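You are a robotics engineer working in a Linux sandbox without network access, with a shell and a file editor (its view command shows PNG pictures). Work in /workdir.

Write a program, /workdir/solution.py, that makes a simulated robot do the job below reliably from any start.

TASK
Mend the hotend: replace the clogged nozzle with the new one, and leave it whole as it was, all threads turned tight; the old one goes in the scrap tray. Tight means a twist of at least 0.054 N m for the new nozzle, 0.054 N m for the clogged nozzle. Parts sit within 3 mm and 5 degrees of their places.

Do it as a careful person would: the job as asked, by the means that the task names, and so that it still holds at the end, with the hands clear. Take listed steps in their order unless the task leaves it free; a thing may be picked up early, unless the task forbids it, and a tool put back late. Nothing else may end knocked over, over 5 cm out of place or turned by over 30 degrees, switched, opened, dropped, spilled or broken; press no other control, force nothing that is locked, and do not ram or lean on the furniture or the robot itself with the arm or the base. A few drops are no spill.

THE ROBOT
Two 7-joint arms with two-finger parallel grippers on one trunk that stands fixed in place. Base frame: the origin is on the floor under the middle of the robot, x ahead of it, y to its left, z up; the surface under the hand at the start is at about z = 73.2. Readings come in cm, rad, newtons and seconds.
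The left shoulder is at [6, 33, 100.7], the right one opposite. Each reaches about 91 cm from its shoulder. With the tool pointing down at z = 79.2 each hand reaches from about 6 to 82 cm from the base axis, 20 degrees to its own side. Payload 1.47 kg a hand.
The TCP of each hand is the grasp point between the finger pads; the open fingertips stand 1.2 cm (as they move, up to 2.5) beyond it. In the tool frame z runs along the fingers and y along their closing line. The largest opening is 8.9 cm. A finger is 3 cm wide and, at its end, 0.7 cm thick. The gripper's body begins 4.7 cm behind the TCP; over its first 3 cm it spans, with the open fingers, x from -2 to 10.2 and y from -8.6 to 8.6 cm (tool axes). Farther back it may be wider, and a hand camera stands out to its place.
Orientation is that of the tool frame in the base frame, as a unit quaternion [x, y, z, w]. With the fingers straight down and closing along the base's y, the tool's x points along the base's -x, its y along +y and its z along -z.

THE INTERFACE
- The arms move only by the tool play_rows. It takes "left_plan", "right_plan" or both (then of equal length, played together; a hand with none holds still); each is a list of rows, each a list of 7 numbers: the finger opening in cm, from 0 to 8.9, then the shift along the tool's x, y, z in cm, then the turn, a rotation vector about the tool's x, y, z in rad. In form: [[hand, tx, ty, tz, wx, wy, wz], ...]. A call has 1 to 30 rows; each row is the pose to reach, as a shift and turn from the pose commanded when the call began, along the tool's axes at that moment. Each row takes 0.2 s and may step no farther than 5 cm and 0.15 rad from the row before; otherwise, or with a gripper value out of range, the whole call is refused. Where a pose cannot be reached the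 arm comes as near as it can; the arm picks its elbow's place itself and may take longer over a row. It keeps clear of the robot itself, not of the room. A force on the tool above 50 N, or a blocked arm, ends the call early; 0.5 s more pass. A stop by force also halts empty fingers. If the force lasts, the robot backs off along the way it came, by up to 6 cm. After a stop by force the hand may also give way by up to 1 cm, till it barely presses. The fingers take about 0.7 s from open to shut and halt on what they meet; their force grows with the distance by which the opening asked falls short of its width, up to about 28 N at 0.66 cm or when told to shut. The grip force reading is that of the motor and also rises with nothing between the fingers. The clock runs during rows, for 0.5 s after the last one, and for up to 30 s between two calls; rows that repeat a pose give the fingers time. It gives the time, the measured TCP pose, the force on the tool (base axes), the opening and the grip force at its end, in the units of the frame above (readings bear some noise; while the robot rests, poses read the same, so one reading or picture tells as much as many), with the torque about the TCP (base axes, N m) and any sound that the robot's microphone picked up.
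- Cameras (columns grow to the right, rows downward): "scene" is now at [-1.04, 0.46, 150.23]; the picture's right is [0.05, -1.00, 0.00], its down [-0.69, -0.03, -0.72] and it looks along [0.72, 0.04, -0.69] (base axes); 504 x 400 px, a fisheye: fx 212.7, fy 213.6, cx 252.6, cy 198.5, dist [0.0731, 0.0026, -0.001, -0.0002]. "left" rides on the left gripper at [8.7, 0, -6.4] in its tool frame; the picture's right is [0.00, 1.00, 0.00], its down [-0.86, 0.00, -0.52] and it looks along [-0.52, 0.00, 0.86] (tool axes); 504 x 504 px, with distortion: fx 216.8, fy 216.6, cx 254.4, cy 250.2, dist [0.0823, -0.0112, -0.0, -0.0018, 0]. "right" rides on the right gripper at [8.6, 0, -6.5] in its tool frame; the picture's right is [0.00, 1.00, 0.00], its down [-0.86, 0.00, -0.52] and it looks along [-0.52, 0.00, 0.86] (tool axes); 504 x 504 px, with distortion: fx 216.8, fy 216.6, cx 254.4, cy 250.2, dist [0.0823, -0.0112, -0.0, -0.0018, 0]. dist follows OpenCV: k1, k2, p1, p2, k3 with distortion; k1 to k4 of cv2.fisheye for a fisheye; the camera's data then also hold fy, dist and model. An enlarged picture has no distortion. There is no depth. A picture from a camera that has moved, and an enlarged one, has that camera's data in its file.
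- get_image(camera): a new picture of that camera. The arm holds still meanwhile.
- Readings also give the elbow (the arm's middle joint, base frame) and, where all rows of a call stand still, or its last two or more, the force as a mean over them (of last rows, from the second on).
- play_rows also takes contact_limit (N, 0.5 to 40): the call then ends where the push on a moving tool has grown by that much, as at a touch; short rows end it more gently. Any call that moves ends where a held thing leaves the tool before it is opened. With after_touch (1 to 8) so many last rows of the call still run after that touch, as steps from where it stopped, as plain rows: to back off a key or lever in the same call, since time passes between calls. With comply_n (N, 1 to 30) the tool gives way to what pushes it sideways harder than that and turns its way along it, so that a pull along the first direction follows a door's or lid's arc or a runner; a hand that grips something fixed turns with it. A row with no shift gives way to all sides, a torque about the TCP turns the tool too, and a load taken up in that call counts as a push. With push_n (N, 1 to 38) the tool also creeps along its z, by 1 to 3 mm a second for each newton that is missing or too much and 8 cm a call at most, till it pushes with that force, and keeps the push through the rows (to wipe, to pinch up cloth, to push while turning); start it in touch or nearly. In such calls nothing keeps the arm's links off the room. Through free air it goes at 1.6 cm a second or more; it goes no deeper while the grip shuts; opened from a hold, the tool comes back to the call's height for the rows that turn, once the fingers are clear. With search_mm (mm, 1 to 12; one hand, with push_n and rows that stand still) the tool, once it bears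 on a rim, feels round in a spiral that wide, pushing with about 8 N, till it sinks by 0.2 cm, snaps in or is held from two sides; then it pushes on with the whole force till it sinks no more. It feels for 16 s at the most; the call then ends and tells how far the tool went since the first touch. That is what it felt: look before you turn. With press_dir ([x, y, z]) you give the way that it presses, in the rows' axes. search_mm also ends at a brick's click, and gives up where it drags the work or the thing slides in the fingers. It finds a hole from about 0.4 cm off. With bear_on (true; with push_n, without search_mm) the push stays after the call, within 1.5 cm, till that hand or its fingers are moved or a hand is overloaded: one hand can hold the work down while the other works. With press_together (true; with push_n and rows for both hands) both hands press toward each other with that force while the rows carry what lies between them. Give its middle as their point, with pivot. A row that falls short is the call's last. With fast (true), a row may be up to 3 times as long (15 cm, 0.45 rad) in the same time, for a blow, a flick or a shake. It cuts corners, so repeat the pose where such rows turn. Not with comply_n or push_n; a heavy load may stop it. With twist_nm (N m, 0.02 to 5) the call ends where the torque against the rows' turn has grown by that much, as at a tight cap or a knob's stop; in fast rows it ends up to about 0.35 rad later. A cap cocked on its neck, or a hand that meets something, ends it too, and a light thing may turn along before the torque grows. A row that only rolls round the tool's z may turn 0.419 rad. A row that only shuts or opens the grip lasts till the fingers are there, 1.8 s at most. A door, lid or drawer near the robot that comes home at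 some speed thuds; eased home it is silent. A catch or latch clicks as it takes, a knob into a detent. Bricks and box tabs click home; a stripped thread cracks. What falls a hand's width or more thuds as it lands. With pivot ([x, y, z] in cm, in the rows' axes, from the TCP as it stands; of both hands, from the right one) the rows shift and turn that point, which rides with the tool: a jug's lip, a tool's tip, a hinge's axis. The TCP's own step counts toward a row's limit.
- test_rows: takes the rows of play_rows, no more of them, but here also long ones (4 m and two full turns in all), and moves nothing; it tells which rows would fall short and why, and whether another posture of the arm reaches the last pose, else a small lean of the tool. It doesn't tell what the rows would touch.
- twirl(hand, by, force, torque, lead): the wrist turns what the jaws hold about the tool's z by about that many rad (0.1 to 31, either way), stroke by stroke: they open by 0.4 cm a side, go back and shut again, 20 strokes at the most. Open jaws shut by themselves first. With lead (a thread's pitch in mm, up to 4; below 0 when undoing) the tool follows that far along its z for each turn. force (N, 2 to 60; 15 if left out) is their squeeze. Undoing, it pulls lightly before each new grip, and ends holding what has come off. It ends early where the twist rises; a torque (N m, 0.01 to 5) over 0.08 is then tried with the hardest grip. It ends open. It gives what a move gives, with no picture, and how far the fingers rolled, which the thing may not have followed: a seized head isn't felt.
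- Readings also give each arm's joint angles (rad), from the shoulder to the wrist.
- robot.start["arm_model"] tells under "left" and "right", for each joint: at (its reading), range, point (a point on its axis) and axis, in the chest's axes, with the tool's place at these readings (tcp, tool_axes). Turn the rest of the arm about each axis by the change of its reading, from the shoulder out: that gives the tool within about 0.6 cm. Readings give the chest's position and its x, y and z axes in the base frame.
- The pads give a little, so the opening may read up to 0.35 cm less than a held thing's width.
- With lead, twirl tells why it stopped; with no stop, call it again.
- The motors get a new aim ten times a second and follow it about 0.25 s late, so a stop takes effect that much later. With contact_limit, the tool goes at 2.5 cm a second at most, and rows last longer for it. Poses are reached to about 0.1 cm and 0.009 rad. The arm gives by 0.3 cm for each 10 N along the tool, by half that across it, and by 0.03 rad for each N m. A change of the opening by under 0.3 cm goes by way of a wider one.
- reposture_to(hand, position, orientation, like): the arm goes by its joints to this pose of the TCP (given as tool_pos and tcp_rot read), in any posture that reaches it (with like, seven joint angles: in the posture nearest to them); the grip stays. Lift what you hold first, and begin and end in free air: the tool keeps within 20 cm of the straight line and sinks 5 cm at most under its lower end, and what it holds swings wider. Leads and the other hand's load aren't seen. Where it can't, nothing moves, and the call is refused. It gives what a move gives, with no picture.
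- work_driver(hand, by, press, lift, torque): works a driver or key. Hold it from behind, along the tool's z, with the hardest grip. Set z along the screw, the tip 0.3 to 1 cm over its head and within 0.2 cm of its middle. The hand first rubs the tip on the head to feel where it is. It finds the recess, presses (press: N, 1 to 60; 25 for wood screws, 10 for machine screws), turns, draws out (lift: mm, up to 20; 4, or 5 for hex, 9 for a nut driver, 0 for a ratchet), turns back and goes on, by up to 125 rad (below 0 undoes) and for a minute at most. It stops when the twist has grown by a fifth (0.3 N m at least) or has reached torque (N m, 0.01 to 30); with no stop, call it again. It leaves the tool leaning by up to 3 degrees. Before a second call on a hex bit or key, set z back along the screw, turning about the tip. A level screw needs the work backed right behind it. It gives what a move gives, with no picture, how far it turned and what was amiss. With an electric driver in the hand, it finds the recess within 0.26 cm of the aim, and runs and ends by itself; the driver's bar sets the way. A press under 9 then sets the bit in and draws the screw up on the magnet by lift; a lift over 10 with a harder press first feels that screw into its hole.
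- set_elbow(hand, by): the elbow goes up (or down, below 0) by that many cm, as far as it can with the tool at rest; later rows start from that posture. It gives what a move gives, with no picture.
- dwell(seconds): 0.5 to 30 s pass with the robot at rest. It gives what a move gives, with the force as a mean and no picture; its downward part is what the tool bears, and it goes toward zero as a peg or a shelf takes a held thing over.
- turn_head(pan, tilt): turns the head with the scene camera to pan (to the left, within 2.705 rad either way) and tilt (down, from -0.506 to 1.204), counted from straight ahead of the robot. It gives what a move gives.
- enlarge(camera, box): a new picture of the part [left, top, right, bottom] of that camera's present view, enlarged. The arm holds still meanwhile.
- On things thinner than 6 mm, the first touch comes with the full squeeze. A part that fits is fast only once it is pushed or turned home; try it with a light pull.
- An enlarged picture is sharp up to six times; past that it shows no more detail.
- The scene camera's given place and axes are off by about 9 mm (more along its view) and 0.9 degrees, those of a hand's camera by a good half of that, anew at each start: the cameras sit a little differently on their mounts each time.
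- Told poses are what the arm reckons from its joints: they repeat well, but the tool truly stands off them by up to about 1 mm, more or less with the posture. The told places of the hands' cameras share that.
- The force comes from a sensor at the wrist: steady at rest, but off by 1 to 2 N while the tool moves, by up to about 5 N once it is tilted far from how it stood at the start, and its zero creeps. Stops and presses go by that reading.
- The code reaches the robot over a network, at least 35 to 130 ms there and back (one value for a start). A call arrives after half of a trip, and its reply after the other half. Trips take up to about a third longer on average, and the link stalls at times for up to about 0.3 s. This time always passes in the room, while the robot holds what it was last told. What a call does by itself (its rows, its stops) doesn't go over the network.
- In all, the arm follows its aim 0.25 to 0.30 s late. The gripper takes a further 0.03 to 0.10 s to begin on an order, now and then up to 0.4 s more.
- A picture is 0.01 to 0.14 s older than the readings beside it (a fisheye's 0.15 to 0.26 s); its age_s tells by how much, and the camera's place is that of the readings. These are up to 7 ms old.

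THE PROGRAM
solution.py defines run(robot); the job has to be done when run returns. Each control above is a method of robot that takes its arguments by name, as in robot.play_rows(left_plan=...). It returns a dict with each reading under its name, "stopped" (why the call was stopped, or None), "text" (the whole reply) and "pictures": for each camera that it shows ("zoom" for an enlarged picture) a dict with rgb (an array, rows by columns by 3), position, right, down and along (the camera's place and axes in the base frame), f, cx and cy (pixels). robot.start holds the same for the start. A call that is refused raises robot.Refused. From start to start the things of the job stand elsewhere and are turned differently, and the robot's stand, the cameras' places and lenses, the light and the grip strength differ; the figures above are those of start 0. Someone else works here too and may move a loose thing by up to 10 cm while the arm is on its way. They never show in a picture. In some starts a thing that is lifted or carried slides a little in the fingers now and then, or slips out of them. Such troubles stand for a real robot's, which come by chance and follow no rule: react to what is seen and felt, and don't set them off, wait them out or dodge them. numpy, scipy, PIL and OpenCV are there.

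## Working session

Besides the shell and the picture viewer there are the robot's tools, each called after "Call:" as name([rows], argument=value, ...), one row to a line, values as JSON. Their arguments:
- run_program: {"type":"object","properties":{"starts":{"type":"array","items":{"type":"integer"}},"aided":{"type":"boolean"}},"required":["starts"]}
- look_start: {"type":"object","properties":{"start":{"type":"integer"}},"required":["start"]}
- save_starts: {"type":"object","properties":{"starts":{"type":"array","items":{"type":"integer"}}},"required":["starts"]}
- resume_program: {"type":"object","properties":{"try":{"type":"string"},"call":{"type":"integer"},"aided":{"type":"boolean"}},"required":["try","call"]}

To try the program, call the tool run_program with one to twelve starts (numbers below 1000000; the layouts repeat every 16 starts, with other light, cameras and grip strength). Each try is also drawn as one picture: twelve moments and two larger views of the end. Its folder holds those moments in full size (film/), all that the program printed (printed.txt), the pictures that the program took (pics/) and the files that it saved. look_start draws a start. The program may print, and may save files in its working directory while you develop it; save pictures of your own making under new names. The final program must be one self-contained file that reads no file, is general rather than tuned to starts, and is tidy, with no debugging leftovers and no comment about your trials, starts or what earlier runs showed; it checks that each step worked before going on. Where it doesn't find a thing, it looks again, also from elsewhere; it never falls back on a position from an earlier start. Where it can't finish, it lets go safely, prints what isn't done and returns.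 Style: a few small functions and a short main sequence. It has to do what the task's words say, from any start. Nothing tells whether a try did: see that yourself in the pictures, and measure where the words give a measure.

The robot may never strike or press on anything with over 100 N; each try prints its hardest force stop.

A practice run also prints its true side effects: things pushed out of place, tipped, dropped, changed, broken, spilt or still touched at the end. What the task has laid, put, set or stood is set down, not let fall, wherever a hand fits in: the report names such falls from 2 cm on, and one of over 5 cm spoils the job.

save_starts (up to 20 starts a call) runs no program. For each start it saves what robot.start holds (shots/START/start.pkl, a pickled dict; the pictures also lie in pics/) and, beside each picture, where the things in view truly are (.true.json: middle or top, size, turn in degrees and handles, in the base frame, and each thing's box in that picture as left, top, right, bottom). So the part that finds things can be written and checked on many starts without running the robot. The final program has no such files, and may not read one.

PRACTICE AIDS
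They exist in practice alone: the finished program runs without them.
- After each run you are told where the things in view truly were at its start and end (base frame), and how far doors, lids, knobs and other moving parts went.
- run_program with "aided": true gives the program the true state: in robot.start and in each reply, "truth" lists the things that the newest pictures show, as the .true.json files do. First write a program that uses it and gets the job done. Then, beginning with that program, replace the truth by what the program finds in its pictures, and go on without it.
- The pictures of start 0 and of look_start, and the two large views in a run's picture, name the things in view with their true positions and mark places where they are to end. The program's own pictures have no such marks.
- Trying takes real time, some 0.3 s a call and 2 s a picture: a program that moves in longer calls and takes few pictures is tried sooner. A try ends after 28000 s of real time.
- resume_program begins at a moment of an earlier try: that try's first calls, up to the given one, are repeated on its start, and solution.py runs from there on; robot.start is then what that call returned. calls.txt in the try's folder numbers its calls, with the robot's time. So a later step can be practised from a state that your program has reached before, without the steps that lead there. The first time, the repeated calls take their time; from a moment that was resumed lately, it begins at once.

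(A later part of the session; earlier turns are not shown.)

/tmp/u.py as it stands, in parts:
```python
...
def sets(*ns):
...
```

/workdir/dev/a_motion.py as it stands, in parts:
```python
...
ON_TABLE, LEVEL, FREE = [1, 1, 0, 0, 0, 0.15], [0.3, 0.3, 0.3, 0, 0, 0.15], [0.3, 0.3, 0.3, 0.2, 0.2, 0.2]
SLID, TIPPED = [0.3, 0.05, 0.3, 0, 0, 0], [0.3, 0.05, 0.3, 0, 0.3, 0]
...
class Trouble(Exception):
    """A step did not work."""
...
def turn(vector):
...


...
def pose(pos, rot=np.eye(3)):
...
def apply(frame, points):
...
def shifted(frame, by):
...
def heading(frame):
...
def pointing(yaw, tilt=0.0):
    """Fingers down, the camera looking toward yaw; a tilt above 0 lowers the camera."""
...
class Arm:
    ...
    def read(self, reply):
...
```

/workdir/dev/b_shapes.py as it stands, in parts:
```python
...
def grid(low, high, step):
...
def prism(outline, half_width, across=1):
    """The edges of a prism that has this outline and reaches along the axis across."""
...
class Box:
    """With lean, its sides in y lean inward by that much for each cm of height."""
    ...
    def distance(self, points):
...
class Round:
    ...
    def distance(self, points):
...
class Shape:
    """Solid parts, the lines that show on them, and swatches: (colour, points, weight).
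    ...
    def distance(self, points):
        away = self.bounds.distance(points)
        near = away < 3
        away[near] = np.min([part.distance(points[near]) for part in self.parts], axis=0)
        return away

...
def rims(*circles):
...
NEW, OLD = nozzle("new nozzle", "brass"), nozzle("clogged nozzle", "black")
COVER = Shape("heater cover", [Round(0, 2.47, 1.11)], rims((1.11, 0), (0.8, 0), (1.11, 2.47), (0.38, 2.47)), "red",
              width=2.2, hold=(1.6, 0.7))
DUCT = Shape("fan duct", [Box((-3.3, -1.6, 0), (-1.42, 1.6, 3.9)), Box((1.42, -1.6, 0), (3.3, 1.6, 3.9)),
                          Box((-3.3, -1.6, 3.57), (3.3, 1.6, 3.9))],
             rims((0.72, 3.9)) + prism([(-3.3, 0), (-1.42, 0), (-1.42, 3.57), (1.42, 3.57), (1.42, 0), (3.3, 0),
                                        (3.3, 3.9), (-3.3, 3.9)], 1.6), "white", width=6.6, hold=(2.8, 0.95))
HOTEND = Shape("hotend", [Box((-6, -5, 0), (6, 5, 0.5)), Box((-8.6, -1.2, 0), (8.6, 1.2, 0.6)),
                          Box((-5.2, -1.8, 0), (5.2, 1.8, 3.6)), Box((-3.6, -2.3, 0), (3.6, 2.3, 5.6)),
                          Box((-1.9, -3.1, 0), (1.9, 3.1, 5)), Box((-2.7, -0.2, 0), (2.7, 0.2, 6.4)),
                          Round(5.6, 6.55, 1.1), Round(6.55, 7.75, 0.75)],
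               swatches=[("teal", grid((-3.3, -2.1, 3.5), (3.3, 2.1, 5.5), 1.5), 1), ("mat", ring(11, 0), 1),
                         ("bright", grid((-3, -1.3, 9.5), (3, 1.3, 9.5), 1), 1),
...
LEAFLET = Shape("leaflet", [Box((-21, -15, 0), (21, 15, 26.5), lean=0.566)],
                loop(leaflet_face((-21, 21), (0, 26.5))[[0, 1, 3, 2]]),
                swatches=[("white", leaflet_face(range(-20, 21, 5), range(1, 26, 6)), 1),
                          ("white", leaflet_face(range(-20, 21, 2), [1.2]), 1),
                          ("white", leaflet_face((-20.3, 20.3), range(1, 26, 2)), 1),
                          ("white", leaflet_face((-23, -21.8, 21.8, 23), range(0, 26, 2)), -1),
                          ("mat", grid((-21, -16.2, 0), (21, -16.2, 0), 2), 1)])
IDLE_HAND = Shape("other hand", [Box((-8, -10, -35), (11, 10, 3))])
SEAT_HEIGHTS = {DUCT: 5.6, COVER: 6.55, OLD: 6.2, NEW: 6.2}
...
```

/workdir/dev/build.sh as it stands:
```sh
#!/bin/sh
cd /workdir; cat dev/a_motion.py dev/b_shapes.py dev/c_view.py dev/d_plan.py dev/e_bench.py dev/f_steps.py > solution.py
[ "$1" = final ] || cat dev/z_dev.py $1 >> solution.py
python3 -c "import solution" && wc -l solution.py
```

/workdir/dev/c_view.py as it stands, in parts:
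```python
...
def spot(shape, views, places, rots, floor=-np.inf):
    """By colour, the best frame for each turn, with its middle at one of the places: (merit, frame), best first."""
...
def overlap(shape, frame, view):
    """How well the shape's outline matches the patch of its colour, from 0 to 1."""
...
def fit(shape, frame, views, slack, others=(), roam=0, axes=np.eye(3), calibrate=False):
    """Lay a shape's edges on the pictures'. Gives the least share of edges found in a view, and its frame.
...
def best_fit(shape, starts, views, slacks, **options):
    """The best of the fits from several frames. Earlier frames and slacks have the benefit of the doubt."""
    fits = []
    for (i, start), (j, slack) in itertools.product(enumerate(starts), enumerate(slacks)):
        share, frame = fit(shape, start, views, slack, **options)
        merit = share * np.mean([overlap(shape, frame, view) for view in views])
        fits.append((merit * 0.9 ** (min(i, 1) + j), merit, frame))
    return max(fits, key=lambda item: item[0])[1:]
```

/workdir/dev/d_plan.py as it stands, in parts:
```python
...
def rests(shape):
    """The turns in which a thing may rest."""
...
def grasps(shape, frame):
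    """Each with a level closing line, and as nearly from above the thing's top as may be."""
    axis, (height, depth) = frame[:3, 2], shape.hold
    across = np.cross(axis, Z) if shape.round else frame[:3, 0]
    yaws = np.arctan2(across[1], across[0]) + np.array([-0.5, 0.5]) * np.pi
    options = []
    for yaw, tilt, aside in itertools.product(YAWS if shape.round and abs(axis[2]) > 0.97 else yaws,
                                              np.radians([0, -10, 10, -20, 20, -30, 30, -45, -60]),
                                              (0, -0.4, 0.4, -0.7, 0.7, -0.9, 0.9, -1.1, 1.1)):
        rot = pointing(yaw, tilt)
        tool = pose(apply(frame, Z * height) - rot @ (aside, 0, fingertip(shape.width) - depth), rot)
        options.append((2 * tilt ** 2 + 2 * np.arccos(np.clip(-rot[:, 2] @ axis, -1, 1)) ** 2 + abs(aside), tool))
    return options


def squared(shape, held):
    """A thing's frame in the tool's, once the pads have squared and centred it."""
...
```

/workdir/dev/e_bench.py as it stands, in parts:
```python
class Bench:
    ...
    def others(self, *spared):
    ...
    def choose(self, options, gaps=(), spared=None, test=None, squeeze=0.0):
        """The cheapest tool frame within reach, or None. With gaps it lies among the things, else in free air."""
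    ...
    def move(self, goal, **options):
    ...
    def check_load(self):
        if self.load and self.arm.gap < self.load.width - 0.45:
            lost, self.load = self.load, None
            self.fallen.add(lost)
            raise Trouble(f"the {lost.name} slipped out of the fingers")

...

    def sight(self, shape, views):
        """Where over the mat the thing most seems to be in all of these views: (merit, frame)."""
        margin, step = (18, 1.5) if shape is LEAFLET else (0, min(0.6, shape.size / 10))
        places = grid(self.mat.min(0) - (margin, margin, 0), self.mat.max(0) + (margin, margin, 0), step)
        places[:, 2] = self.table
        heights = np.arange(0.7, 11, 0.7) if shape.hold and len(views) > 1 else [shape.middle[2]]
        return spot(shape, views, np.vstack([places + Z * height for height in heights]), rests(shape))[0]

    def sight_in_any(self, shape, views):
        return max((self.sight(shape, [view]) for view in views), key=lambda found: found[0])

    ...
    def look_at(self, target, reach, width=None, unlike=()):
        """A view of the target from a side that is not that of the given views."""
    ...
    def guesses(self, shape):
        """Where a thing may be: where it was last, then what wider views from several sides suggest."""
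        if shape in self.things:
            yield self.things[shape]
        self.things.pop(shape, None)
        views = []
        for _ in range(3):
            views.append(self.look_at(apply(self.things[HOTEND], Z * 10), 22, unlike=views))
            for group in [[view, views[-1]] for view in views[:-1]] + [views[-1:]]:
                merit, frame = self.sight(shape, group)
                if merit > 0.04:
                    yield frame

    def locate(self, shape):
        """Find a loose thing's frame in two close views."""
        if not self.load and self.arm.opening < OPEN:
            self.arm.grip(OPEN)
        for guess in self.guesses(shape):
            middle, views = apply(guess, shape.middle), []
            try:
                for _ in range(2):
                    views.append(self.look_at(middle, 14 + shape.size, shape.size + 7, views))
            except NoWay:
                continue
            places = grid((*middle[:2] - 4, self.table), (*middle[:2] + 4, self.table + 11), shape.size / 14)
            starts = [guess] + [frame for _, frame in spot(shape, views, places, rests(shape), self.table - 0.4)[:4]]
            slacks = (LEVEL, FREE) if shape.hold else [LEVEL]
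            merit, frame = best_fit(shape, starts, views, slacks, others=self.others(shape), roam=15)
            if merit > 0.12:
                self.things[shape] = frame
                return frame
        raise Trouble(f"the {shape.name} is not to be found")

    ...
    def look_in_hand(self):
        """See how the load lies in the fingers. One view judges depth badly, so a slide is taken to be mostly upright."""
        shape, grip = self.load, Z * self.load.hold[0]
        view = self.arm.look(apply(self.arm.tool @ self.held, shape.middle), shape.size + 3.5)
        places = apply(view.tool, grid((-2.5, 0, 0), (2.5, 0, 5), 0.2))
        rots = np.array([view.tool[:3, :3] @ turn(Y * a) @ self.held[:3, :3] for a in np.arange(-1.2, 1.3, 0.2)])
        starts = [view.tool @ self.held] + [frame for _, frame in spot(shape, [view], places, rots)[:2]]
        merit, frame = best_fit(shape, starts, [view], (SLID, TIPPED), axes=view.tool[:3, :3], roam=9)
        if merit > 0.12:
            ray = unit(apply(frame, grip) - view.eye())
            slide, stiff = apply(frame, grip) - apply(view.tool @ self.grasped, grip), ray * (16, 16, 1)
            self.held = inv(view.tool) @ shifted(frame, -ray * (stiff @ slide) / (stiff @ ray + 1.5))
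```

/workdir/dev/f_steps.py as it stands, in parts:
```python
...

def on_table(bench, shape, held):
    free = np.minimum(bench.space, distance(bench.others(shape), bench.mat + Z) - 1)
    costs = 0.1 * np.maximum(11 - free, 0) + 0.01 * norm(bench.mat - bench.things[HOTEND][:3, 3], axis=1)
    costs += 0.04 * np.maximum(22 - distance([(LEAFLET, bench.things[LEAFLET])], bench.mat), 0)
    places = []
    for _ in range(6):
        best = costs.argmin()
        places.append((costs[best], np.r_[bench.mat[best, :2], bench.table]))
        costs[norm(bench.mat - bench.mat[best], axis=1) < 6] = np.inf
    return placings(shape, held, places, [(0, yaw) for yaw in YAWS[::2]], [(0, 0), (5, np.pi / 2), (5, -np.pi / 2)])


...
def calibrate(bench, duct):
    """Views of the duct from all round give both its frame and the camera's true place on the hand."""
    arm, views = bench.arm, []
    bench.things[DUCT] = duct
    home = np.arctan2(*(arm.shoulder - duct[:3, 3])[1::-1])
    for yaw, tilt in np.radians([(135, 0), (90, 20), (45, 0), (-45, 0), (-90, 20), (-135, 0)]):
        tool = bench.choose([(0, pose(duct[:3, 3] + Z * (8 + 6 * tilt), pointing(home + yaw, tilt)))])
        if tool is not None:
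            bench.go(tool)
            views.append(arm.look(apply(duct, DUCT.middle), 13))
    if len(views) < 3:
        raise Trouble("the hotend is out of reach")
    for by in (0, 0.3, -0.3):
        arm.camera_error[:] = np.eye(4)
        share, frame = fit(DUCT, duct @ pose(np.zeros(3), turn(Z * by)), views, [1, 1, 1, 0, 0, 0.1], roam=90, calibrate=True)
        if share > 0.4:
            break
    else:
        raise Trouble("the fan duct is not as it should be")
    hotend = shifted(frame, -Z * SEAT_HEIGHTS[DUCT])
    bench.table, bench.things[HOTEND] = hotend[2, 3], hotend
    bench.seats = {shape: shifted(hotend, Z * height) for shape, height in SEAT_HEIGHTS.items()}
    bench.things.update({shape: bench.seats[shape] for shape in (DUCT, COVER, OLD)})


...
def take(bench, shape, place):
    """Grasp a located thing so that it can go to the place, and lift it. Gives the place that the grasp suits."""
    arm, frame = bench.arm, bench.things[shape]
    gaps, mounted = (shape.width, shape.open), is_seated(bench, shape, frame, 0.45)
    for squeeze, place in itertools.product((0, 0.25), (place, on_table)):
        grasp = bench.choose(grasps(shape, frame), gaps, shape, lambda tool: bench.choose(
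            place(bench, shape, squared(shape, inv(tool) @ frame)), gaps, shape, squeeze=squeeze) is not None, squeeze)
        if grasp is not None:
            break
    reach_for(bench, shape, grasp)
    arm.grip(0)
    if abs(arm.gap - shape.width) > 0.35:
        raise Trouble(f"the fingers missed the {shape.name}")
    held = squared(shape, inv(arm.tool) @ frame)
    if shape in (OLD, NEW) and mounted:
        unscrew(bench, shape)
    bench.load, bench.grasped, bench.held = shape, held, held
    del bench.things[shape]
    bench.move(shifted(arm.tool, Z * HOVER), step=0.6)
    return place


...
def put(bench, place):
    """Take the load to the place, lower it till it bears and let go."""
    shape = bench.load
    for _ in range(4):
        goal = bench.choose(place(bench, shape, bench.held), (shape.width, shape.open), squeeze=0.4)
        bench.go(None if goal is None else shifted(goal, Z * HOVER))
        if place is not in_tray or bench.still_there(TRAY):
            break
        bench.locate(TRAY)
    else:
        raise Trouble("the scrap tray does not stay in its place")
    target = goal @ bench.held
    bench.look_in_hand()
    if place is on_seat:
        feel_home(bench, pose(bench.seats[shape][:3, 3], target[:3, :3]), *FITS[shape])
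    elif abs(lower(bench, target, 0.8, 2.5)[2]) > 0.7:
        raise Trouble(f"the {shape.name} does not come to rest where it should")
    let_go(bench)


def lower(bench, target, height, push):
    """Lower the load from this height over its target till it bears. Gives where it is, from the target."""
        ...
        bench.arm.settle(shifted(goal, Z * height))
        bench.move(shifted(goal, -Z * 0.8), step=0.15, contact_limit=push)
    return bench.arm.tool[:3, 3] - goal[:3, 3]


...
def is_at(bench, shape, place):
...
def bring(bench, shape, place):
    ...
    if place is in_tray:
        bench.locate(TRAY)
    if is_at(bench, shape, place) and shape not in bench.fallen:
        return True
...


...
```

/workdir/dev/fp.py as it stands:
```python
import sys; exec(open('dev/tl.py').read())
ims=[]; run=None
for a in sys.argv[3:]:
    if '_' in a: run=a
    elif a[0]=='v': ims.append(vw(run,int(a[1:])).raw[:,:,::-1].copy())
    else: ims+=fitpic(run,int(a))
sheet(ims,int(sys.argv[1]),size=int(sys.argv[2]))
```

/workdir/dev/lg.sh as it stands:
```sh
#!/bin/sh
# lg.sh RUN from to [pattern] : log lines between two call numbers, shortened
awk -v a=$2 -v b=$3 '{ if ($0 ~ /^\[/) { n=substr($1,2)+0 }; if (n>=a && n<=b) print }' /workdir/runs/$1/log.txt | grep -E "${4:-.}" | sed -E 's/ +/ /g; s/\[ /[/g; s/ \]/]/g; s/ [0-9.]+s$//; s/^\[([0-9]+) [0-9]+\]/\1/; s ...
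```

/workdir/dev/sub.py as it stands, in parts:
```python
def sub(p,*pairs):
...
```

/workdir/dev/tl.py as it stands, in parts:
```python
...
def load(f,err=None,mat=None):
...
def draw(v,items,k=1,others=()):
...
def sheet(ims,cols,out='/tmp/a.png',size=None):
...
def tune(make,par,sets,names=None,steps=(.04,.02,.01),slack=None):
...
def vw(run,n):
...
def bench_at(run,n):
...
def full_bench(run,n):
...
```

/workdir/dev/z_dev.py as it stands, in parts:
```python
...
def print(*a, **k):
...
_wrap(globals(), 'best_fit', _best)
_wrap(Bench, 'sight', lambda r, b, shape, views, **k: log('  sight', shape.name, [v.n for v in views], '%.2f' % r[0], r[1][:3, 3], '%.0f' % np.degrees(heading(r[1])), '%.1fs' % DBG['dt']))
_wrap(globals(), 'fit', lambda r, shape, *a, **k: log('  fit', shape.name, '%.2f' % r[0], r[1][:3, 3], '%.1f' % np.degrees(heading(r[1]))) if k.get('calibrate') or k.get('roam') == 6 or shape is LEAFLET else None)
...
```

```bash
cd /workdir; cat > /tmp/e1.py <<'E'
exec(open('dev/sub.py').read())
sub('b_shapes.py',
 ("near = away < 3","near = away < 2 + self.size / 5"),
 ('IDLE_HAND = Shape(', 'SEARCHED = Box((-3, -3, -9), (3, 3, 9))\nIDLE_HAND = Shape('))
sub('d_plan.py',
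 ("""    axis, (height, depth) = frame[:3, 2], shape.hold
""","""    axis, (height, depth) = frame[:3, 2], shape.hold
    if axis[2] < -0.5:
        height = 2 * shape.middle[2] - height
"""))
sub('e_bench.py',
 ("""            self.fallen.add(lost)
""","""            frame = self.arm.tool @ self.held
            self.things[lost] = shifted(frame, Z * (self.table - frame[2, 3]))
            self.fallen.add(lost)
"""),
 (("    def sight(self, shape, views):","    def sight_in_any"),'''    def sight(self, shape, views, ruled_out=()):
        """Where over the mat the thing most seems to be in all of these views: (merit, frame)."""
        margin, step = (18, 1.5) if shape is LEAFLET else (4 * bool(ruled_out), min(0.6, shape.size / 10))
        places = grid(self.mat.min(0) - (margin, margin, 0), self.mat.max(0) + (margin, margin, 0), step)
        places[:, 2] = self.table
        heights = np.arange(0.7, 11, 0.7) if shape.hold and len(views) > 1 else [shape.middle[2]]
        places = np.vstack([places + Z * height for height in heights])
        if ruled_out:
            places = places[distance(ruled_out, places) > 0]
        return spot(shape, views, places, rests(shape))[0]

'''),
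 (("        views = []\n        for _ in range(3):","    def locate"),'''        views, ruled_out = [], [(fixed, self.things[fixed]) for fixed in (HOTEND, LEAFLET)]
        for _ in range(3):
            views.append(self.look_at(apply(self.things[HOTEND], Z * 10), 22, unlike=views))
            for group in [[view, views[-1]] for view in views[:-1]] + [views[-1:]]:
                merit, frame = self.sight(shape, group, ruled_out)
                if merit > 0.04:
                    yield frame
                    ruled_out.append((SEARCHED, pose(apply(frame, shape.middle))))

'''),
 ("            if merit > 0.12:\n                self.things","            if merit > 0.16:\n                self.things"),
 ("        starts = [view.tool @ self.held] + [frame for _, frame in spot(shape, [view], places, rots)[:2]]",
  "        starts = [shifted(view.tool @ self.held, -Z * by) for by in (0, 0.8, 1.6, 2.4)]\n        starts += [frame for _, frame in spot(shape, [view], places, rots)[:2]]"))
sub('f_steps.py',
 ("def on_table(bench, shape, held):","def on_table(bench, shape, held, leans=((0, 0), (5, np.pi / 2), (5, -np.pi / 2))):"),
 ("[(0, 0), (5, np.pi / 2), (5, -np.pi / 2)])\n","leans)\n\n\ndef upright_on_table(bench, shape, held):\n    return on_table(bench, shape, held, [(0, 0)])\n"),
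 ("        tool = bench.choose([(0, pose(duct[:3, 3] + Z * (8 + 6 * tilt), pointing(home + yaw, tilt)))])",
  "        tool = bench.choose([(up, pose(duct[:3, 3] + Z * (up + 6 * tilt), pointing(home + yaw, tilt))) for up in (8, 10, 13)])"),
 ("itertools.product((0, 0.25), (place, on_table)):","[*itertools.product((0, 0.25), (place, upright_on_table)), (0.25, on_table)]:"),
 ("""    elif abs(lower(bench, target, 0.8, 2.5)[2]) > 0.7:
        raise Trouble(f"the {shape.name} does not come to rest where it should")
""","""    else:
        lower(bench, target, 0.8, 2.5)
"""),
 ("""        bench.move(shifted(goal, -Z * 0.8), step=0.15, contact_limit=push)
""","""    bench.move(shifted(goal, -Z * 2.5), step=0.15, contact_limit=push)
"""),
 ("if is_at(bench, shape, place) and shape not in bench.fallen:","if is_at(bench, shape, place) and (place is on_table or shape not in bench.fallen):"))
E
cat dev/sub.py; python3 /tmp/e1.py; dev/build.sh
cat > /tmp/t2.py <<'E'
exec(open('dev/tl.py').read())
run='023_start101'
name,starts,ns,F,m=pickle.load(open(f'runs/{run}/f025.pkl','rb')); V=[vw(run,k) for k in ns]
print(V[0].T['fan duct'])
for i in range(3):
    s,F=fit(DUCT,F,V,FREE,roam=0 if i else 15); print(s,[overlap(DUCT,F,v) for v in V],apply(F,DUCT.middle),F[:3,2],np.degrees(heading(F)))
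ims=[draw(v,[(DUCT,F)]) for v in V]
b,v=bench_at(run,27)
name,starts,ns,F,m=pickle.load(open(f'runs/{run}/f027.pkl','rb'))
for by in (0,.8,1.6,2.4):
    m,G=best_fit(DUCT,[shifted(starts[0],-Z*by)],[v],(SLID,TIPPED),axes=v.tool[:3,:3],roam=9); print(by,m,apply(G,DUCT.middle)-v.T['fan duct']['centre'])
ims.append(draw(v,[(DUCT,G)]))
sheet(ims,3,size=500)
E
python3 /tmp/t2.py
```

```text
def sub(p,*pairs):
    p='/workdir/dev/'+p; s=open(p).read()
    for a,b in pairs:
        if isinstance(a,tuple): i=s.index(a[0]); j=s.index(a[1],i) if a[1] else len(s); s=s[:i]+b+s[j:]
        else: assert a in s,(p,a); s=s.replace(a,b)
    open(p,'w').write(s)
1104 solution.py
{'name': 'fan duct', 'centre': [39.6, 10.8, 74.8], 'size': [6.6, 3.2, 3.9], 'yaw': -162.0, 'tilt': 90, 'foot_top_z': [73.2, 76.4]}
0.6137608 [np.float32(0.8831764), np.float32(0.87966293)] [39.554 10.796 74.898] [ 0.327 -0.945 -0.002] 19.0565802030552
0.6209706 [np.float32(0.87741804), np.float32(0.88238573)] [39.567 10.801 74.896] [ 0.327 -0.945 -0.001] 19.067197897388727
0.6713541 [np.float32(0.87421674), np.float32(0.8818728)] [39.573 10.802 74.894] [ 0.327 -0.945 -0.001] 19.096404111364073
0 0.15627001 [ 0.048 -0.034  2.107]
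0.8 0.20604655 [ 0.154 -0.002  1.081]
1.6 0.33319554 [-0.063 -0.028  0.261]
2.4 0.33440742 [ 0.058 -0.105 -0.066]
```

View /tmp/a.png

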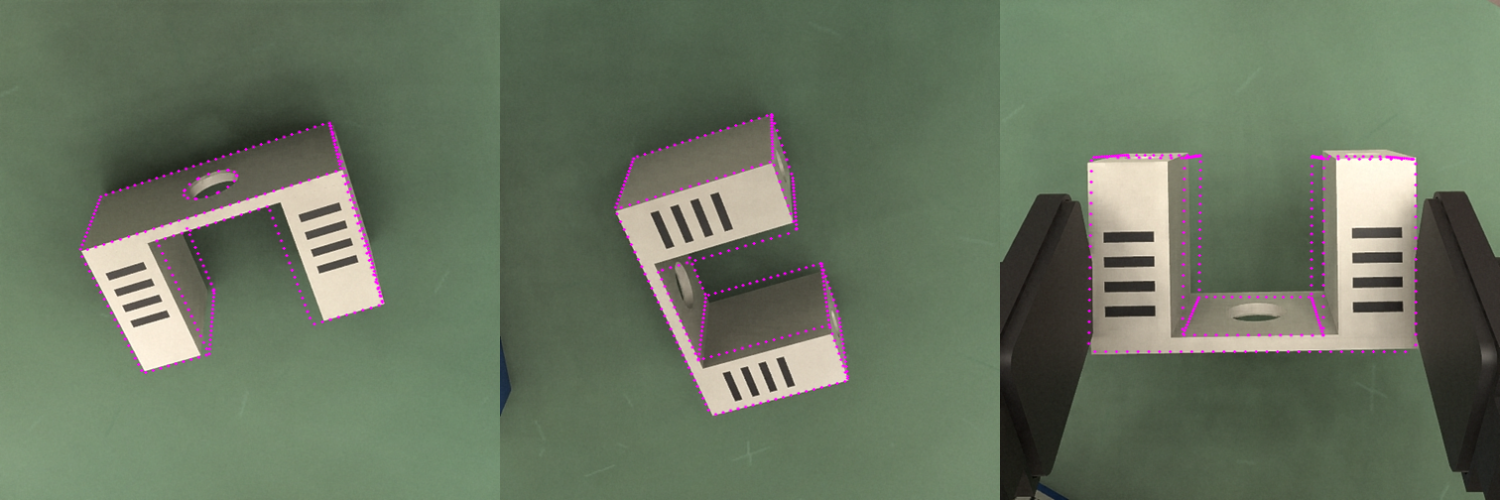

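```bash
cd /workdir; cat > /tmp/t3.py <<'E'
exec(open('dev/tl.py').read())
def make(w=3.3,d=1.6,h=3.9,i=1.7,u=3.57,r=0.72):
    return Shape("fan duct", [Box((-w, -d, 0), (-i, d, h)), Box((i, -d, 0), (w, d, h)), Box((-w, -d, u), (w, d, h))],
             rims((r, h),(r,u)) + prism([(-w, 0), (-i, 0), (-i, u), (i, u), (i, 0), (w, 0), (w, h), (-w, h)], d), "white", width=6.6, hold=(2.8, 0.95))
run='023_start101'; sets=[]
name,starts,ns,F,m=pickle.load(open(f'runs/{run}/f025.pkl','rb')); V=[vw(run,k) for k in (24,25,26)]
for i in range(2): s,F=fit(make(),F,V,FREE)
sets.append((F,V))
for run,n in (('023_start101',12),('023_start102',12),('023_start110',12)):
  for f in sorted(glob.glob(f'runs/{run}/f*.pkl')):
    name,starts,ns,F,m=pickle.load(open(f,'rb'))
    if name=='fan duct' and len(ns)==2 and m>.3 and F[2,3]<74: sets.append((F,[vw(run,k) for k in ns])); break
print(len(sets))
par,c=tune(make,dict(w=3.3,d=1.6,h=3.9,i=1.7,u=3.57,r=0.72),sets,steps=(.04,.015),slack=FREE); print(par,c)
sh=make(**par); ims=[]
for F,V in sets:
    s,F=fit(sh,F,V,FREE); print(s,fit(DUCT,F,V,FREE)[0]); ims+=[draw(v,[(sh,F)]) for v in V]
sheet(ims[:6],3,size=480)
E
python3 /tmp/t3.py
```

```text
3
{'w': 3.315, 'd': 1.6, 'h': 3.885, 'i': 1.7, 'u': 3.585, 'r': 0.72} 4.912017575110828
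0.48485735 0.30942065
0.875528 0.68638384
0.8622488 0.6629438
```

View /tmp/a.png

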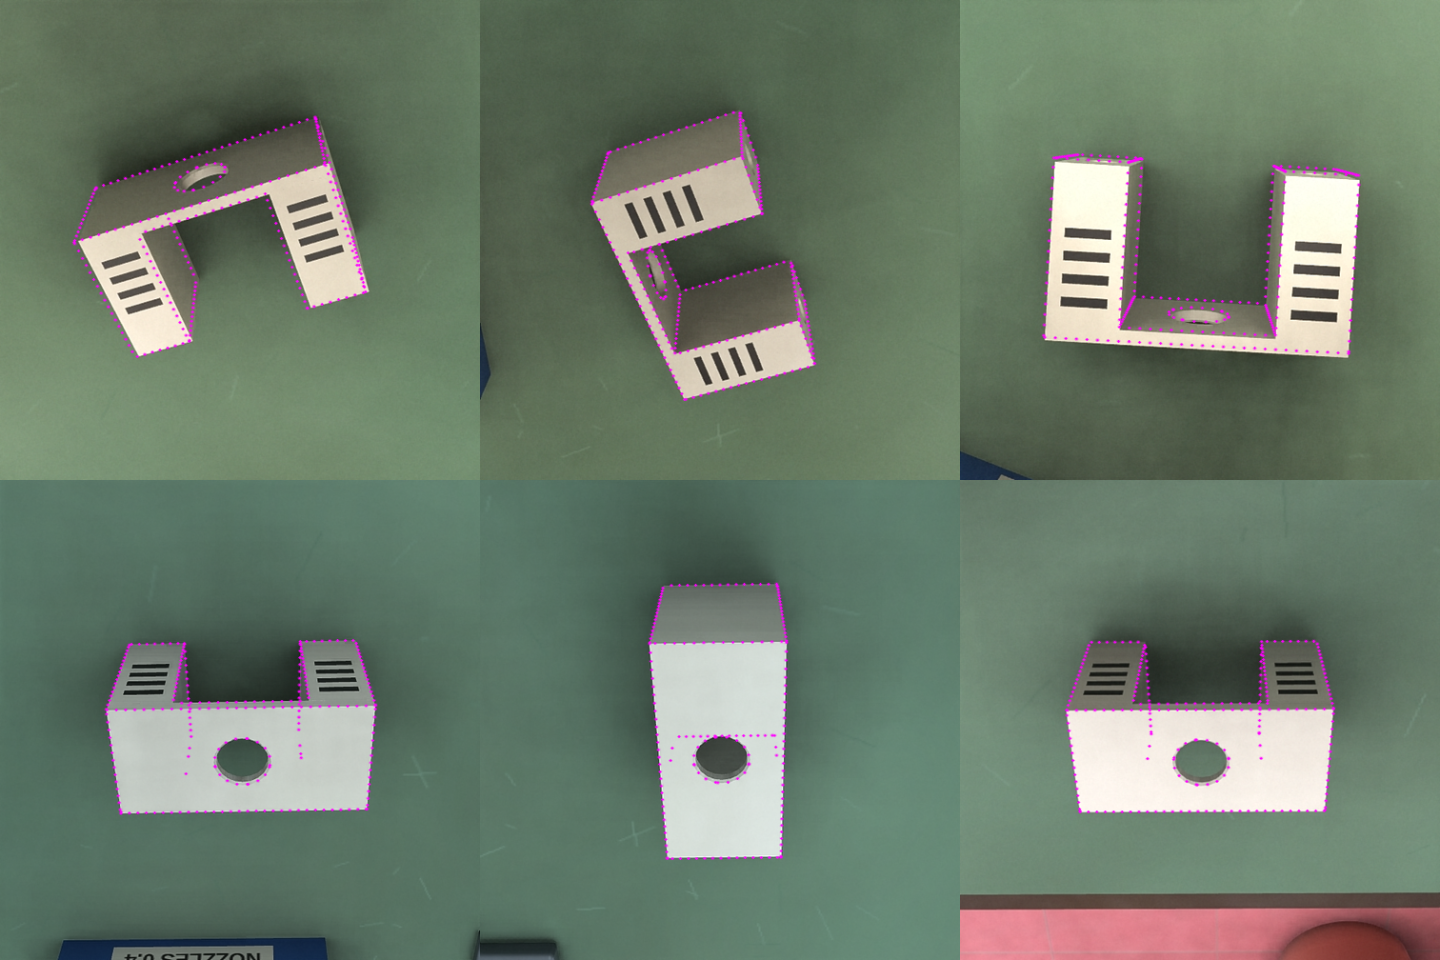

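```bash
cd /workdir; cat > /tmp/e1.py <<'E'
exec(open('dev/sub.py').read())
sub('b_shapes.py',("1.42","1.7"),("3.57","3.58"))
sub('c_view.py',
 ("""        share, frame = fit(shape, start, views, slack, **options)
        merit""","""        share, frame = fit(shape, start, views, slack, **options)
        if i:
            share, frame = fit(shape, frame, views, slack, **options)
        merit"""))
E
python3 /tmp/e1.py; dev/build.sh
cat > /tmp/t4.py <<'E'
import sys
exec(open('dev/tl.py').read())
rng=np.random.default_rng(int(sys.argv[2]))
run=sys.argv[1]
b,v=full_bench(run,12)
for s in (DUCT,COVER,OLD,NEW): b.things.pop(s,None)
def plan(shape,frame,place):
    gaps=(shape.width,shape.open)
    for squeeze, pl in [*itertools.product((0, 0.25), (place, upright_on_table)), (0.25, on_table)]:
        g=b.choose(grasps(shape, frame), gaps, shape, lambda tool: b.choose(pl(b, shape, squared(shape, inv(tool) @ frame)), gaps, shape, squeeze=squeeze) is not None, squeeze)
        if g is not None: break
    if g is None: return None,None,None
    held=squared(shape,inv(g)@frame); goal=b.choose(pl(b,shape,held),gaps,shape,squeeze=.4)
    return pl,(squeeze,g,goal),goal@held
tl=lambda T:round(np.degrees(np.arcsin(-T[2,0])))
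for shape,place in ((DUCT,on_seat),(COVER,on_seat),(NEW,on_seat),(OLD,in_tray)):
  for kind,R in (('side',turn(X*np.pi/2)),('flip',turn(X*np.pi))):
    if kind=='flip' and shape in (NEW,OLD): continue
    for k in range(2):
        free=np.minimum(b.space,distance(b.others(),b.mat+Z)); cand=b.mat[(free>3.5)&(norm(b.mat-b.things[HOTEND][:3,3],axis=1)<22)]
        p=cand[rng.integers(len(cand))]; Rr=turn(Z*rng.uniform(0,7))@R
        F=pose(np.zeros(3),Rr); F=shifted(F,np.r_[p[:2]-apply(F,shape.middle)[:2],b.table-apply(F,shape.corners)[:,2].min()])
        out=[]; t=time.time()
        for i in range(5):
            b.things[shape]=F; pl,g,F=plan(shape,F,place)
            if pl is None: out.append('NONE'); break
            out.append('%s sq%.2f %d>%d'%(pl.__name__,g[0],tl(g[1]),tl(g[2])))
            if pl is place: break
        del b.things[shape]
        print(shape.name,kind,p[:2],out,'%.0fs'%(time.time()-t),flush=True)
E
nproc; (timeout 560 python3 /tmp/t4.py 023_start101 1 > /tmp/o1 2>&1 & timeout 560 python3 /tmp/t4.py 021_start3 2 > /tmp/o2 2>&1; wait); cat /tmp/o1 /tmp/o2
```

```text
1106 solution.py
2
fan duct side [56. 14.] ['on_seat sq0.00 -20>70'] 0s
fan duct side [ 58. -11.] ['on_seat sq0.00 0>-90'] 0s
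fan duct flip [69. 19.] ['on_table sq0.25 30>-60', 'on_seat sq0.00 -45>45'] 6s
fan duct flip [74. 16.] ['on_table sq0.25 30>-60', 'on_seat sq0.00 -45>45'] 5s
heater cover side [48. 17.] ['on_seat sq0.00 -45>45'] 0s
heater cover side [ 70. -13.] ['on_seat sq0.00 -45>45'] 0s
heater cover flip [42. 16.] ['on_table sq0.25 30>-60', 'on_seat sq0.00 -45>45'] 77s
heater cover flip [40.  8.] ['on_table sq0.25 30>-60', 'on_seat sq0.00 -45>45'] 77s
new nozzle side [69. 15.] ['on_seat sq0.00 0>-90'] 2s
new nozzle side [50. 14.] ['on_seat sq0.00 -45>45'] 0s
clogged nozzle side [44. -6.] ['in_tray sq0.00 30>-30'] 2s
clogged nozzle side [55. 17.] ['in_tray sq0.00 -45>15'] 1s
fan duct side [ 82. -24.] ['on_table sq0.25 -10>-10', 'on_seat sq0.00 20>-70'] 4s
fan duct side [ 59. -23.] ['on_seat sq0.00 30>-60'] 0s
fan duct flip [ 62. -17.] ['on_table sq0.25 30>-60', 'on_seat sq0.00 20>-70'] 5s
fan duct flip [ 56. -19.] ['on_table sq0.25 30>-60', 'on_seat sq0.00 20>-70'] 5s
heater cover side [85. -9.] ['NONE'] 6s
heater cover side [ 58. -29.] ['on_seat sq0.00 0>-90'] 1s
heater cover flip [ 58. -22.] ['on_table sq0.25 30>-60', 'on_seat sq0.00 10>-80'] 70s
heater cover flip [ 68. -37.] ['on_table sq0.25 30>-60', 'on_seat sq0.00 10>-80'] 70s
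new nozzle side [ 80. -41.] ['on_seat sq0.00 -45>45'] 1s
new nozzle side [ 62. -27.] ['on_seat sq0.00 0>-90'] 2s
clogged nozzle side [ 58. -12.] ['in_tray sq0.00 -45>15'] 1s
clogged nozzle side [ 67. -36.] ['in_tray sq0.00 -45>15'] 1s
```

Call:
run_program(starts=[10,101,104], aided=true)

```text
start 10: the program crashed; ended at 329 s after 146 calls; force stops 0; side effects: none; picture: runs/024_start10/film.png
truly, at the start (base frame, cm): new nozzle middle [32.5, 0.6, 73.9], turned 82.0 degrees; heater cover middle [59.0, 2.5, 81.0], turned -180.0 degrees; fan duct middle [59.0, 2.5, 80.8], turned -180.0 degrees; clogged nozzle middle [59.0, 2.5, 81.2], turned 180.0 degrees; scrap top [81.3, 4.1, 73.6], turned 176.0 degrees; hotend leaflet middle [71.3, -18.7, 86.5], turned 173.0 degrees
truly, at the end (base frame, cm): new nozzle middle [32.5, 0.6, 73.9], turned 82.0 degrees; heater cover middle [59.0, 16.0, 74.4], turned 179.0 degrees; fan duct middle [42.0, 14.0, 75.1], turned 180.0 degrees; clogged nozzle middle [79.8, 3.1, 74.3], turned 110.0 degrees; scrap top [81.3, 4.1, 73.6], turned 177.0 degrees; hotend leaflet middle [71.3, -18.7, 86.5], turned 173.0 degrees; scrap tray middle [81.3, 4.1, 74.6], turned 177.0 degrees
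Traceback (most recent call last):
  File "solution.py", line 1106, in run
    _run(Spy(robot)); log('end')
    ~~~~^^^^^^^^^^^^
  File "solution.py", line 1034, in run
    insist(bench, *left[0][1:])
    ~~~~~~^^^^^^^^^^^^^^^^^^^^^
  File "solution.py", line 1051, in new
    t = time.process_time(); r = old(*a, **k); DBG['dt'] = time.process_time() - t
                                 ~~~^^^^^^^^^
  File "solution.py", line 1013, in insist
    if step(bench, *arguments):
       ~~~~^^^^^^^^^^^^^^^^^^^
  File "solution.py", line 975, in bring
    if is_at(bench, shape, place) and (place is on_table or shape not in bench.fallen):
       ~~~~~^^^^^^^^^^^^^^^^^^^^^
  File "solution.py", line 962, in is_at
    frame = bench.locate(shape)
  File "solution.py", line 714, in locate
    for guess in self.guesses(shape):
                 ~~~~~~~~~~~~^^^^^^^
  File "solution.py", line 705, in guesses
    merit, frame = self.sight(shape, group, ruled_out)
                   ~~~~~~~~~~^^^^^^^^^^^^^^^^^^^^^^^^^
  File "solution.py", line 1052, in new
    if after: after(r, *a, **k)
              ~~~~~^^^^^^^^^^^^
TypeError: <lambda>() takes 4 positional arguments but 5 were given

start 101: the program ran to its end; ended at 573 s after 255 calls; force stops 0; side effects: none; picture: runs/024_start101/film.png
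truly, at the start (base frame, cm): new nozzle middle [46.5, -8.6, 74.9], turned 13.0 degrees; heater cover middle [59.0, 2.5, 81.0], turned -180.0 degrees; fan duct middle [59.0, 2.5, 80.8], turned -180.0 degrees; clogged nozzle middle [59.0, 2.5, 81.2], turned 180.0 degrees; scrap top [75.3, 0.1, 73.6], turned -162.0 degrees; hotend leaflet middle [57.5, -26.2, 86.5], turned 170.0 degrees
truly, at the end (base frame, cm): new nozzle middle [59.0, 2.5, 81.2], turned 20.0 degrees; heater cover middle [59.0, 2.5, 81.0], turned 169.0 degrees; fan duct middle [59.0, 2.5, 80.8], turned 180.0 degrees; clogged nozzle middle [73.6, 1.1, 74.3], turned -150.0 degrees; scrap top [75.3, 0.1, 73.6], turned -162.0 degrees; scrap tray middle [75.3, 0.1, 74.6], turned -162.0 degrees; hotend leaflet middle [57.5, -26.2, 86.5], turned 170.0 degrees; terminal plug middle [98.2, 1.7, 75.0], turned 180.0 degrees
The hotend is mended.

start 104: the program ran to its end; ended at 598 s after 247 calls; force stops 0; side effects: none; picture: runs/024_start104/film.png
truly, at the start (base frame, cm): new nozzle middle [49.2, 5.1, 74.9], turned -44.0 degrees; heater cover middle [59.0, -2.5, 81.0], turned -180.0 degrees; fan duct middle [59.0, -2.5, 80.8], turned -180.0 degrees; scrap top [79.1, 1.9, 73.6], turned 145.0 degrees; hotend leaflet middle [65.9, -23.4, 86.5], turned 176.0 degrees
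truly, at the end (base frame, cm): new nozzle middle [59.0, -2.5, 81.2], turned -36.0 degrees; heater cover middle [59.0, -2.5, 81.0], turned -177.0 degrees; fan duct middle [59.0, -2.5, 80.8], turned -180.0 degrees; clogged nozzle middle [77.0, 4.2, 74.3], turned 59.0 degrees; scrap top [79.1, 1.8, 73.6], turned 145.0 degrees; hotend leaflet middle [65.9, -23.4, 86.5], turned 176.0 degrees; scrap tray middle [79.1, 1.8, 74.6], turned 145.0 degrees; terminal plug middle [98.2, -3.3, 75.0], turned -180.0 degrees
The hotend is mended.
```

```bash
cd /workdir; sed -i "s/lambda r, b, shape, views, \*\*k: log('  sight'/lambda r, b, shape, views, *a, **k: log('  sight'/" dev/z_dev.py; dev/lg.sh 024_start10 55 400 | cut -c1-170; echo; dev/lg.sh 024_start101 31 400 '!!|====|lower|hand|stopped' | cut -c1-170; echo;  dev/lg.sh 024_start104 31 400 '!!|====|lower' | cut -c1-170
```

```text
61 fit DUCT v [15, 16] merit 0.80 at [41.95 13.99 73.24]  hd -0 shift [-0.02 0.02 0.01] err [-0.05 -0.01 0.09] 0
61 ===== bring COV on_table
67 fit COV v [17, 18] merit 0.86 at [59. 2.47 79.83]  hd 1 shift [-0.01 -0.01 0.02] err [0. -0.03 0.06] 0
67 reach COV [59. 2.47 83.23] yaw -90 tilt 0 room 0.98
71 fit COV v [19] merit 0.88 at [59. 2.47 79.83]  hd 1 shift [-0. 0. 0.] err [-0. -0.03 0.06] 0
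78 hand COV v [20] merit 0.83 at [58.96 15.94 79.25] axis [0. 0.02 1.] hd 0 shift [-0.02 -0.06 -0.03] slid [-0.05 -0.02 0.03] err [-0.04 -0.03 -0.01] 0
78 held [-0.02 -0.01 1.86] pitch -1.0 err [-0.04 0.01 0.03] 0
83 lower COV aim [59. 16.] got [-0.03 -0.03 -0.] F [0.1, -0.3, 0.3]
83 let go COV [58.96 15.97 73.26] yaw -91 tilt -1
92 fit COV v [21, 22] merit 0.93 at [58.96 16.01 73.22]  hd 1 shift [0. 0.04 -0.04] err [-0.04 0.01 0.05] 0
92 ===== bring OLD in_tray
98 fit scrap tray v [23, 24] merit 0.72 at [81.42 4.08 73.16]  hd 176 shift [0.5 -0.01 -0.1] err [0.12 -0.02 -0.04] 0
104 fit OLD v [25, 26] merit 0.61 at [59.01 2.51 79.43]  hd -2 shift [-0. 0.03 -0.02] err [0.01 0.01 -0.02] 0
104 slow choose
104 slow choose
104 reach OLD [59.01 2.51 83.65] yaw 90 tilt 0 room 0.74
108 fit OLD v [27] merit 0.47 at [59.01 2.5 79.43]  hd -4 shift [-0. -0. 0.] err [0.01 0. -0.02] 0
112 twirl stopped: None -16.755 z 83.96 F [0.1, 0.0, 0.0] gap 2.16
113 twirl stopped: it has come off its thread and is still held -3.142 z 84.45 F [0.3, -0.1, -0.2] gap 1.41
114 slow choose
114 refused reposture_to it found no way there; nothing moved
115 refused reposture_to it found no way there; nothing moved
119 fit scrap tray v [28] merit 0.66 at [81.43 4.1 73.16]  hd 176 shift [0. 0.02 0.] err [0.13 -0. -0.04] 0
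121 hand OLD v [29] merit 0.20 at [79.4 5.24 79.52] axis [-0.24 -0.01 0.97] hd -90 shift [0. -0.02 -0.07] slid [0.01 -0.02 0.07] err [0.08 -0.07 0.02] 16
121 held [-0.01 -0.02 2.17] pitch 1.1 err [0.07 -0.07 0.03] 16
126 lower OLD aim [79.45 5.26] got [-0.04 -0.07 0.07] F [-0.5, -0.5, 0.5]
126 let go OLD [79.41 5.22 73.67] yaw 2 tilt 16
135 fit scrap tray v [30, 31] merit 0.50 at [81.38 4.08 73.12]  hd 176 shift [-0.04 0. -0.03] err [0.08 -0.02 -0.08] 0
141 fit OLD v [32, 33] merit 0.05 at [75.59 5.67 73.67] axis [0.35 0.94 0.03] hd 160 shift [-2.75 2.12 -1.63] err [-3.6 4.21 -0.57] 90

31 ===== bring DUCT on_table
48 hand DUCT v [14] merit 0.60 at [41.96 13.96 79.19]  hd 0 shift [-0.01 -0.02 0.02] slid [-0.02 -0.01 -0.02] err [-0.04 -0.04 -0.06] 0
53 lower DUCT aim [42. 14.] got [0.04 -0. -0.02] F [0.1, 0.3, 0.4]
62 ===== bring COV on_table
79 hand COV v [20] merit 0.76 at [73. 14.94 79.16]  hd -0 shift [-0.01 -0.02 -0.04] slid [-0.02 -0.01 0.04] err [0. -0.05 -0.11] 0
84 lower COV aim [73. 15.] got [0.08 -0.05 -0.02] F [0.7, -0.1, 0.1]
93 ===== bring OLD in_tray
113 twirl stopped: None -15.184 z 83.9 F [0.5, 0.0, -0.4] gap 2.16
114 twirl stopped: it has come off its thread and is still held -6.283 z 84.48 F [0.5, -0.4, -0.5] gap 1.4
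120 hand OLD v [29] merit 0.13 at [75.05 -1.46 79.59] axis [-0.13 0.22 0.97] hd 120 shift [0.01 -0.01 0.03] slid [-0.02 0. -0.03] err [0.02 0.03 -0.02] 14
125 lower OLD aim [75.07 -1.45] got [-0.03 -0. 0.16] F [0.3, -0.3, 0.3]
140 ===== screw_in
157 hand NEW v [37] merit 0.61 at [58.86 2.4 85.5]  hd 0 shift [-0.15 -0.07 -0.19] slid [-0.17 -0.02 0.19] err [-0.14 -0.11 -0.15] 1
162 lower NEW aim [58.99 2.5] got [0.01 -0.11 1.43] F [0.2, 0.2, 0.3]
165 hand NEW v [38] merit 0.56 at [58.9 2.35 81.06]  hd 0 shift [-0.08 -0.05 -0.12] slid [-0.12 -0.01 0.15] err [-0.2 -0.05 -0.09] 1
170 lower NEW aim [58.99 2.54] got [-0.05 -0.04 0.34] F [0.3, -0.4, 0.5]
186 twirl stopped: the twist at the wrist rose to the torque asked for 18.466 z 83.6 F [0.5, 0.2, 0.1] gap 2.16
195 ===== bring COV on_seat
212 hand COV v [47] merit 0.67 at [58.91 2.55 85.68] axis [-0.02 -0. 1.] hd 0 shift [-0.19 0. -0.07] slid [-0.19 -0.02 0.07] err [-0.22 0.05 -0.19] 0
217 lower COV aim [58.99 2.5] got [0. 0.04 0.06] F [-0.3, 0.3, 1.0]
226 ===== bring DUCT on_seat
243 hand DUCT v [53] merit 0.48 at [58.98 2.5 84.8]  hd 0 shift [-0.01 -0.02 -0.02] slid [-0.02 -0.01 0.02] err [-0.03 -0. -0.05] 0
245 lower DUCT aim [58.99 2.5] got [0.01 -0. -0.] F [0.2, -0.1, 0.9]
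!! The hotend is mended.

52 lower DUCT aim [37. 9.] got [0.05 0.03 0.02] F [0.4, 0.1, 0.2]
61 ===== bring COV on_table
83 lower COV aim [58. 11.] got [0.05 -0. -0.01] F [0.8, -0.1, 0.3]
92 ===== bring OLD in_tray
124 lower OLD aim [79.45 2.76] got [0.01 -0. 0.09] F [0.9, 0.1, 0.2]
139 ===== screw_in
161 lower NEW aim [58.99 -2.53] got [0.02 -0.02 0.35] F [0.3, -0.4, 0.4]
187 ===== bring COV on_seat
209 lower COV aim [58.99 -2.53] got [0. -0. 0.03] F [0.3, -0.4, 0.2]
218 ===== bring DUCT on_seat
237 lower DUCT aim [58.99 -2.53] got [0.02 -0.03 -0.05] F [0.2, -0.8, 0.8]
!! The hotend is mended.
```

```bash
cd /workdir; dev/lg.sh 024_start101 140 400 'held|hand' | cut -c1-170; dev/lg.sh 024_start104 140 400 'held|hand' | cut -c1-170; python3 dev/fp.py 3 480 024_start10 33 29
```

```text
157 hand NEW v [37] merit 0.61 at [58.86 2.4 85.5]  hd 0 shift [-0.15 -0.07 -0.19] slid [-0.17 -0.02 0.19] err [-0.14 -0.11 -0.15] 1
157 held [-0.05 -0.01 2.21] pitch 0.2 err [-0.02 -0.04 0.01] 1
165 hand NEW v [38] merit 0.56 at [58.9 2.35 81.06]  hd 0 shift [-0.08 -0.05 -0.12] slid [-0.12 -0.01 0.15] err [-0.2 -0.05 -0.09] 1
165 held [-0.04 -0.01 2.21] pitch 0.2 err [-0.11 -0. 0.03] 1
212 hand COV v [47] merit 0.67 at [58.91 2.55 85.68] axis [-0.02 -0. 1.] hd 0 shift [-0.19 0. -0.07] slid [-0.19 -0.02 0.07] err [-0.22 0.05 -0.19] 0
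212 held [-0.02 -0.02 1.74] pitch 1.8 err [-0.06 0.06 -0.02] 0
243 hand DUCT v [53] merit 0.48 at [58.98 2.5 84.8]  hd 0 shift [-0.01 -0.02 -0.02] slid [-0.02 -0.01 0.02] err [-0.03 -0. -0.05] 0
243 held [-0.01 -0.01 1.] pitch 0.0 err [-0.03 0.01 -0.03] 0
156 hand NEW v [37] merit 0.56 at [58.98 -2.71 85.49]  hd 1 shift [-0.01 -0.19 -0.17] slid [-0.19 -0. 0.17] err [-0.03 -0.21 -0.26] 1
156 held [-0.01 -0. 2.22] pitch 0.0 err [-0.02 -0.05 -0.09] 1
204 hand COV v [46] merit 0.44 at [58.93 -2.65 85.64]  hd 0 shift [-0.04 -0.1 -0.06] slid [-0.11 0.01 0.07] err [-0.07 -0.15 -0.12] 0
204 held [-0.03 0.01 1.73] pitch 0.3 err [-0.04 -0.07 -0.03] 0
235 hand DUCT v [52] merit 0.24 at [59. -2.46 84.78]  hd 0 shift [0. 0.05 0.03] slid [0.05 0. -0.03] err [0.01 -0.06 -0.07] 0
235 held [0.03 0. 0.96] pitch 0.0 err [0.01 -0.11 -0.12] 0
```

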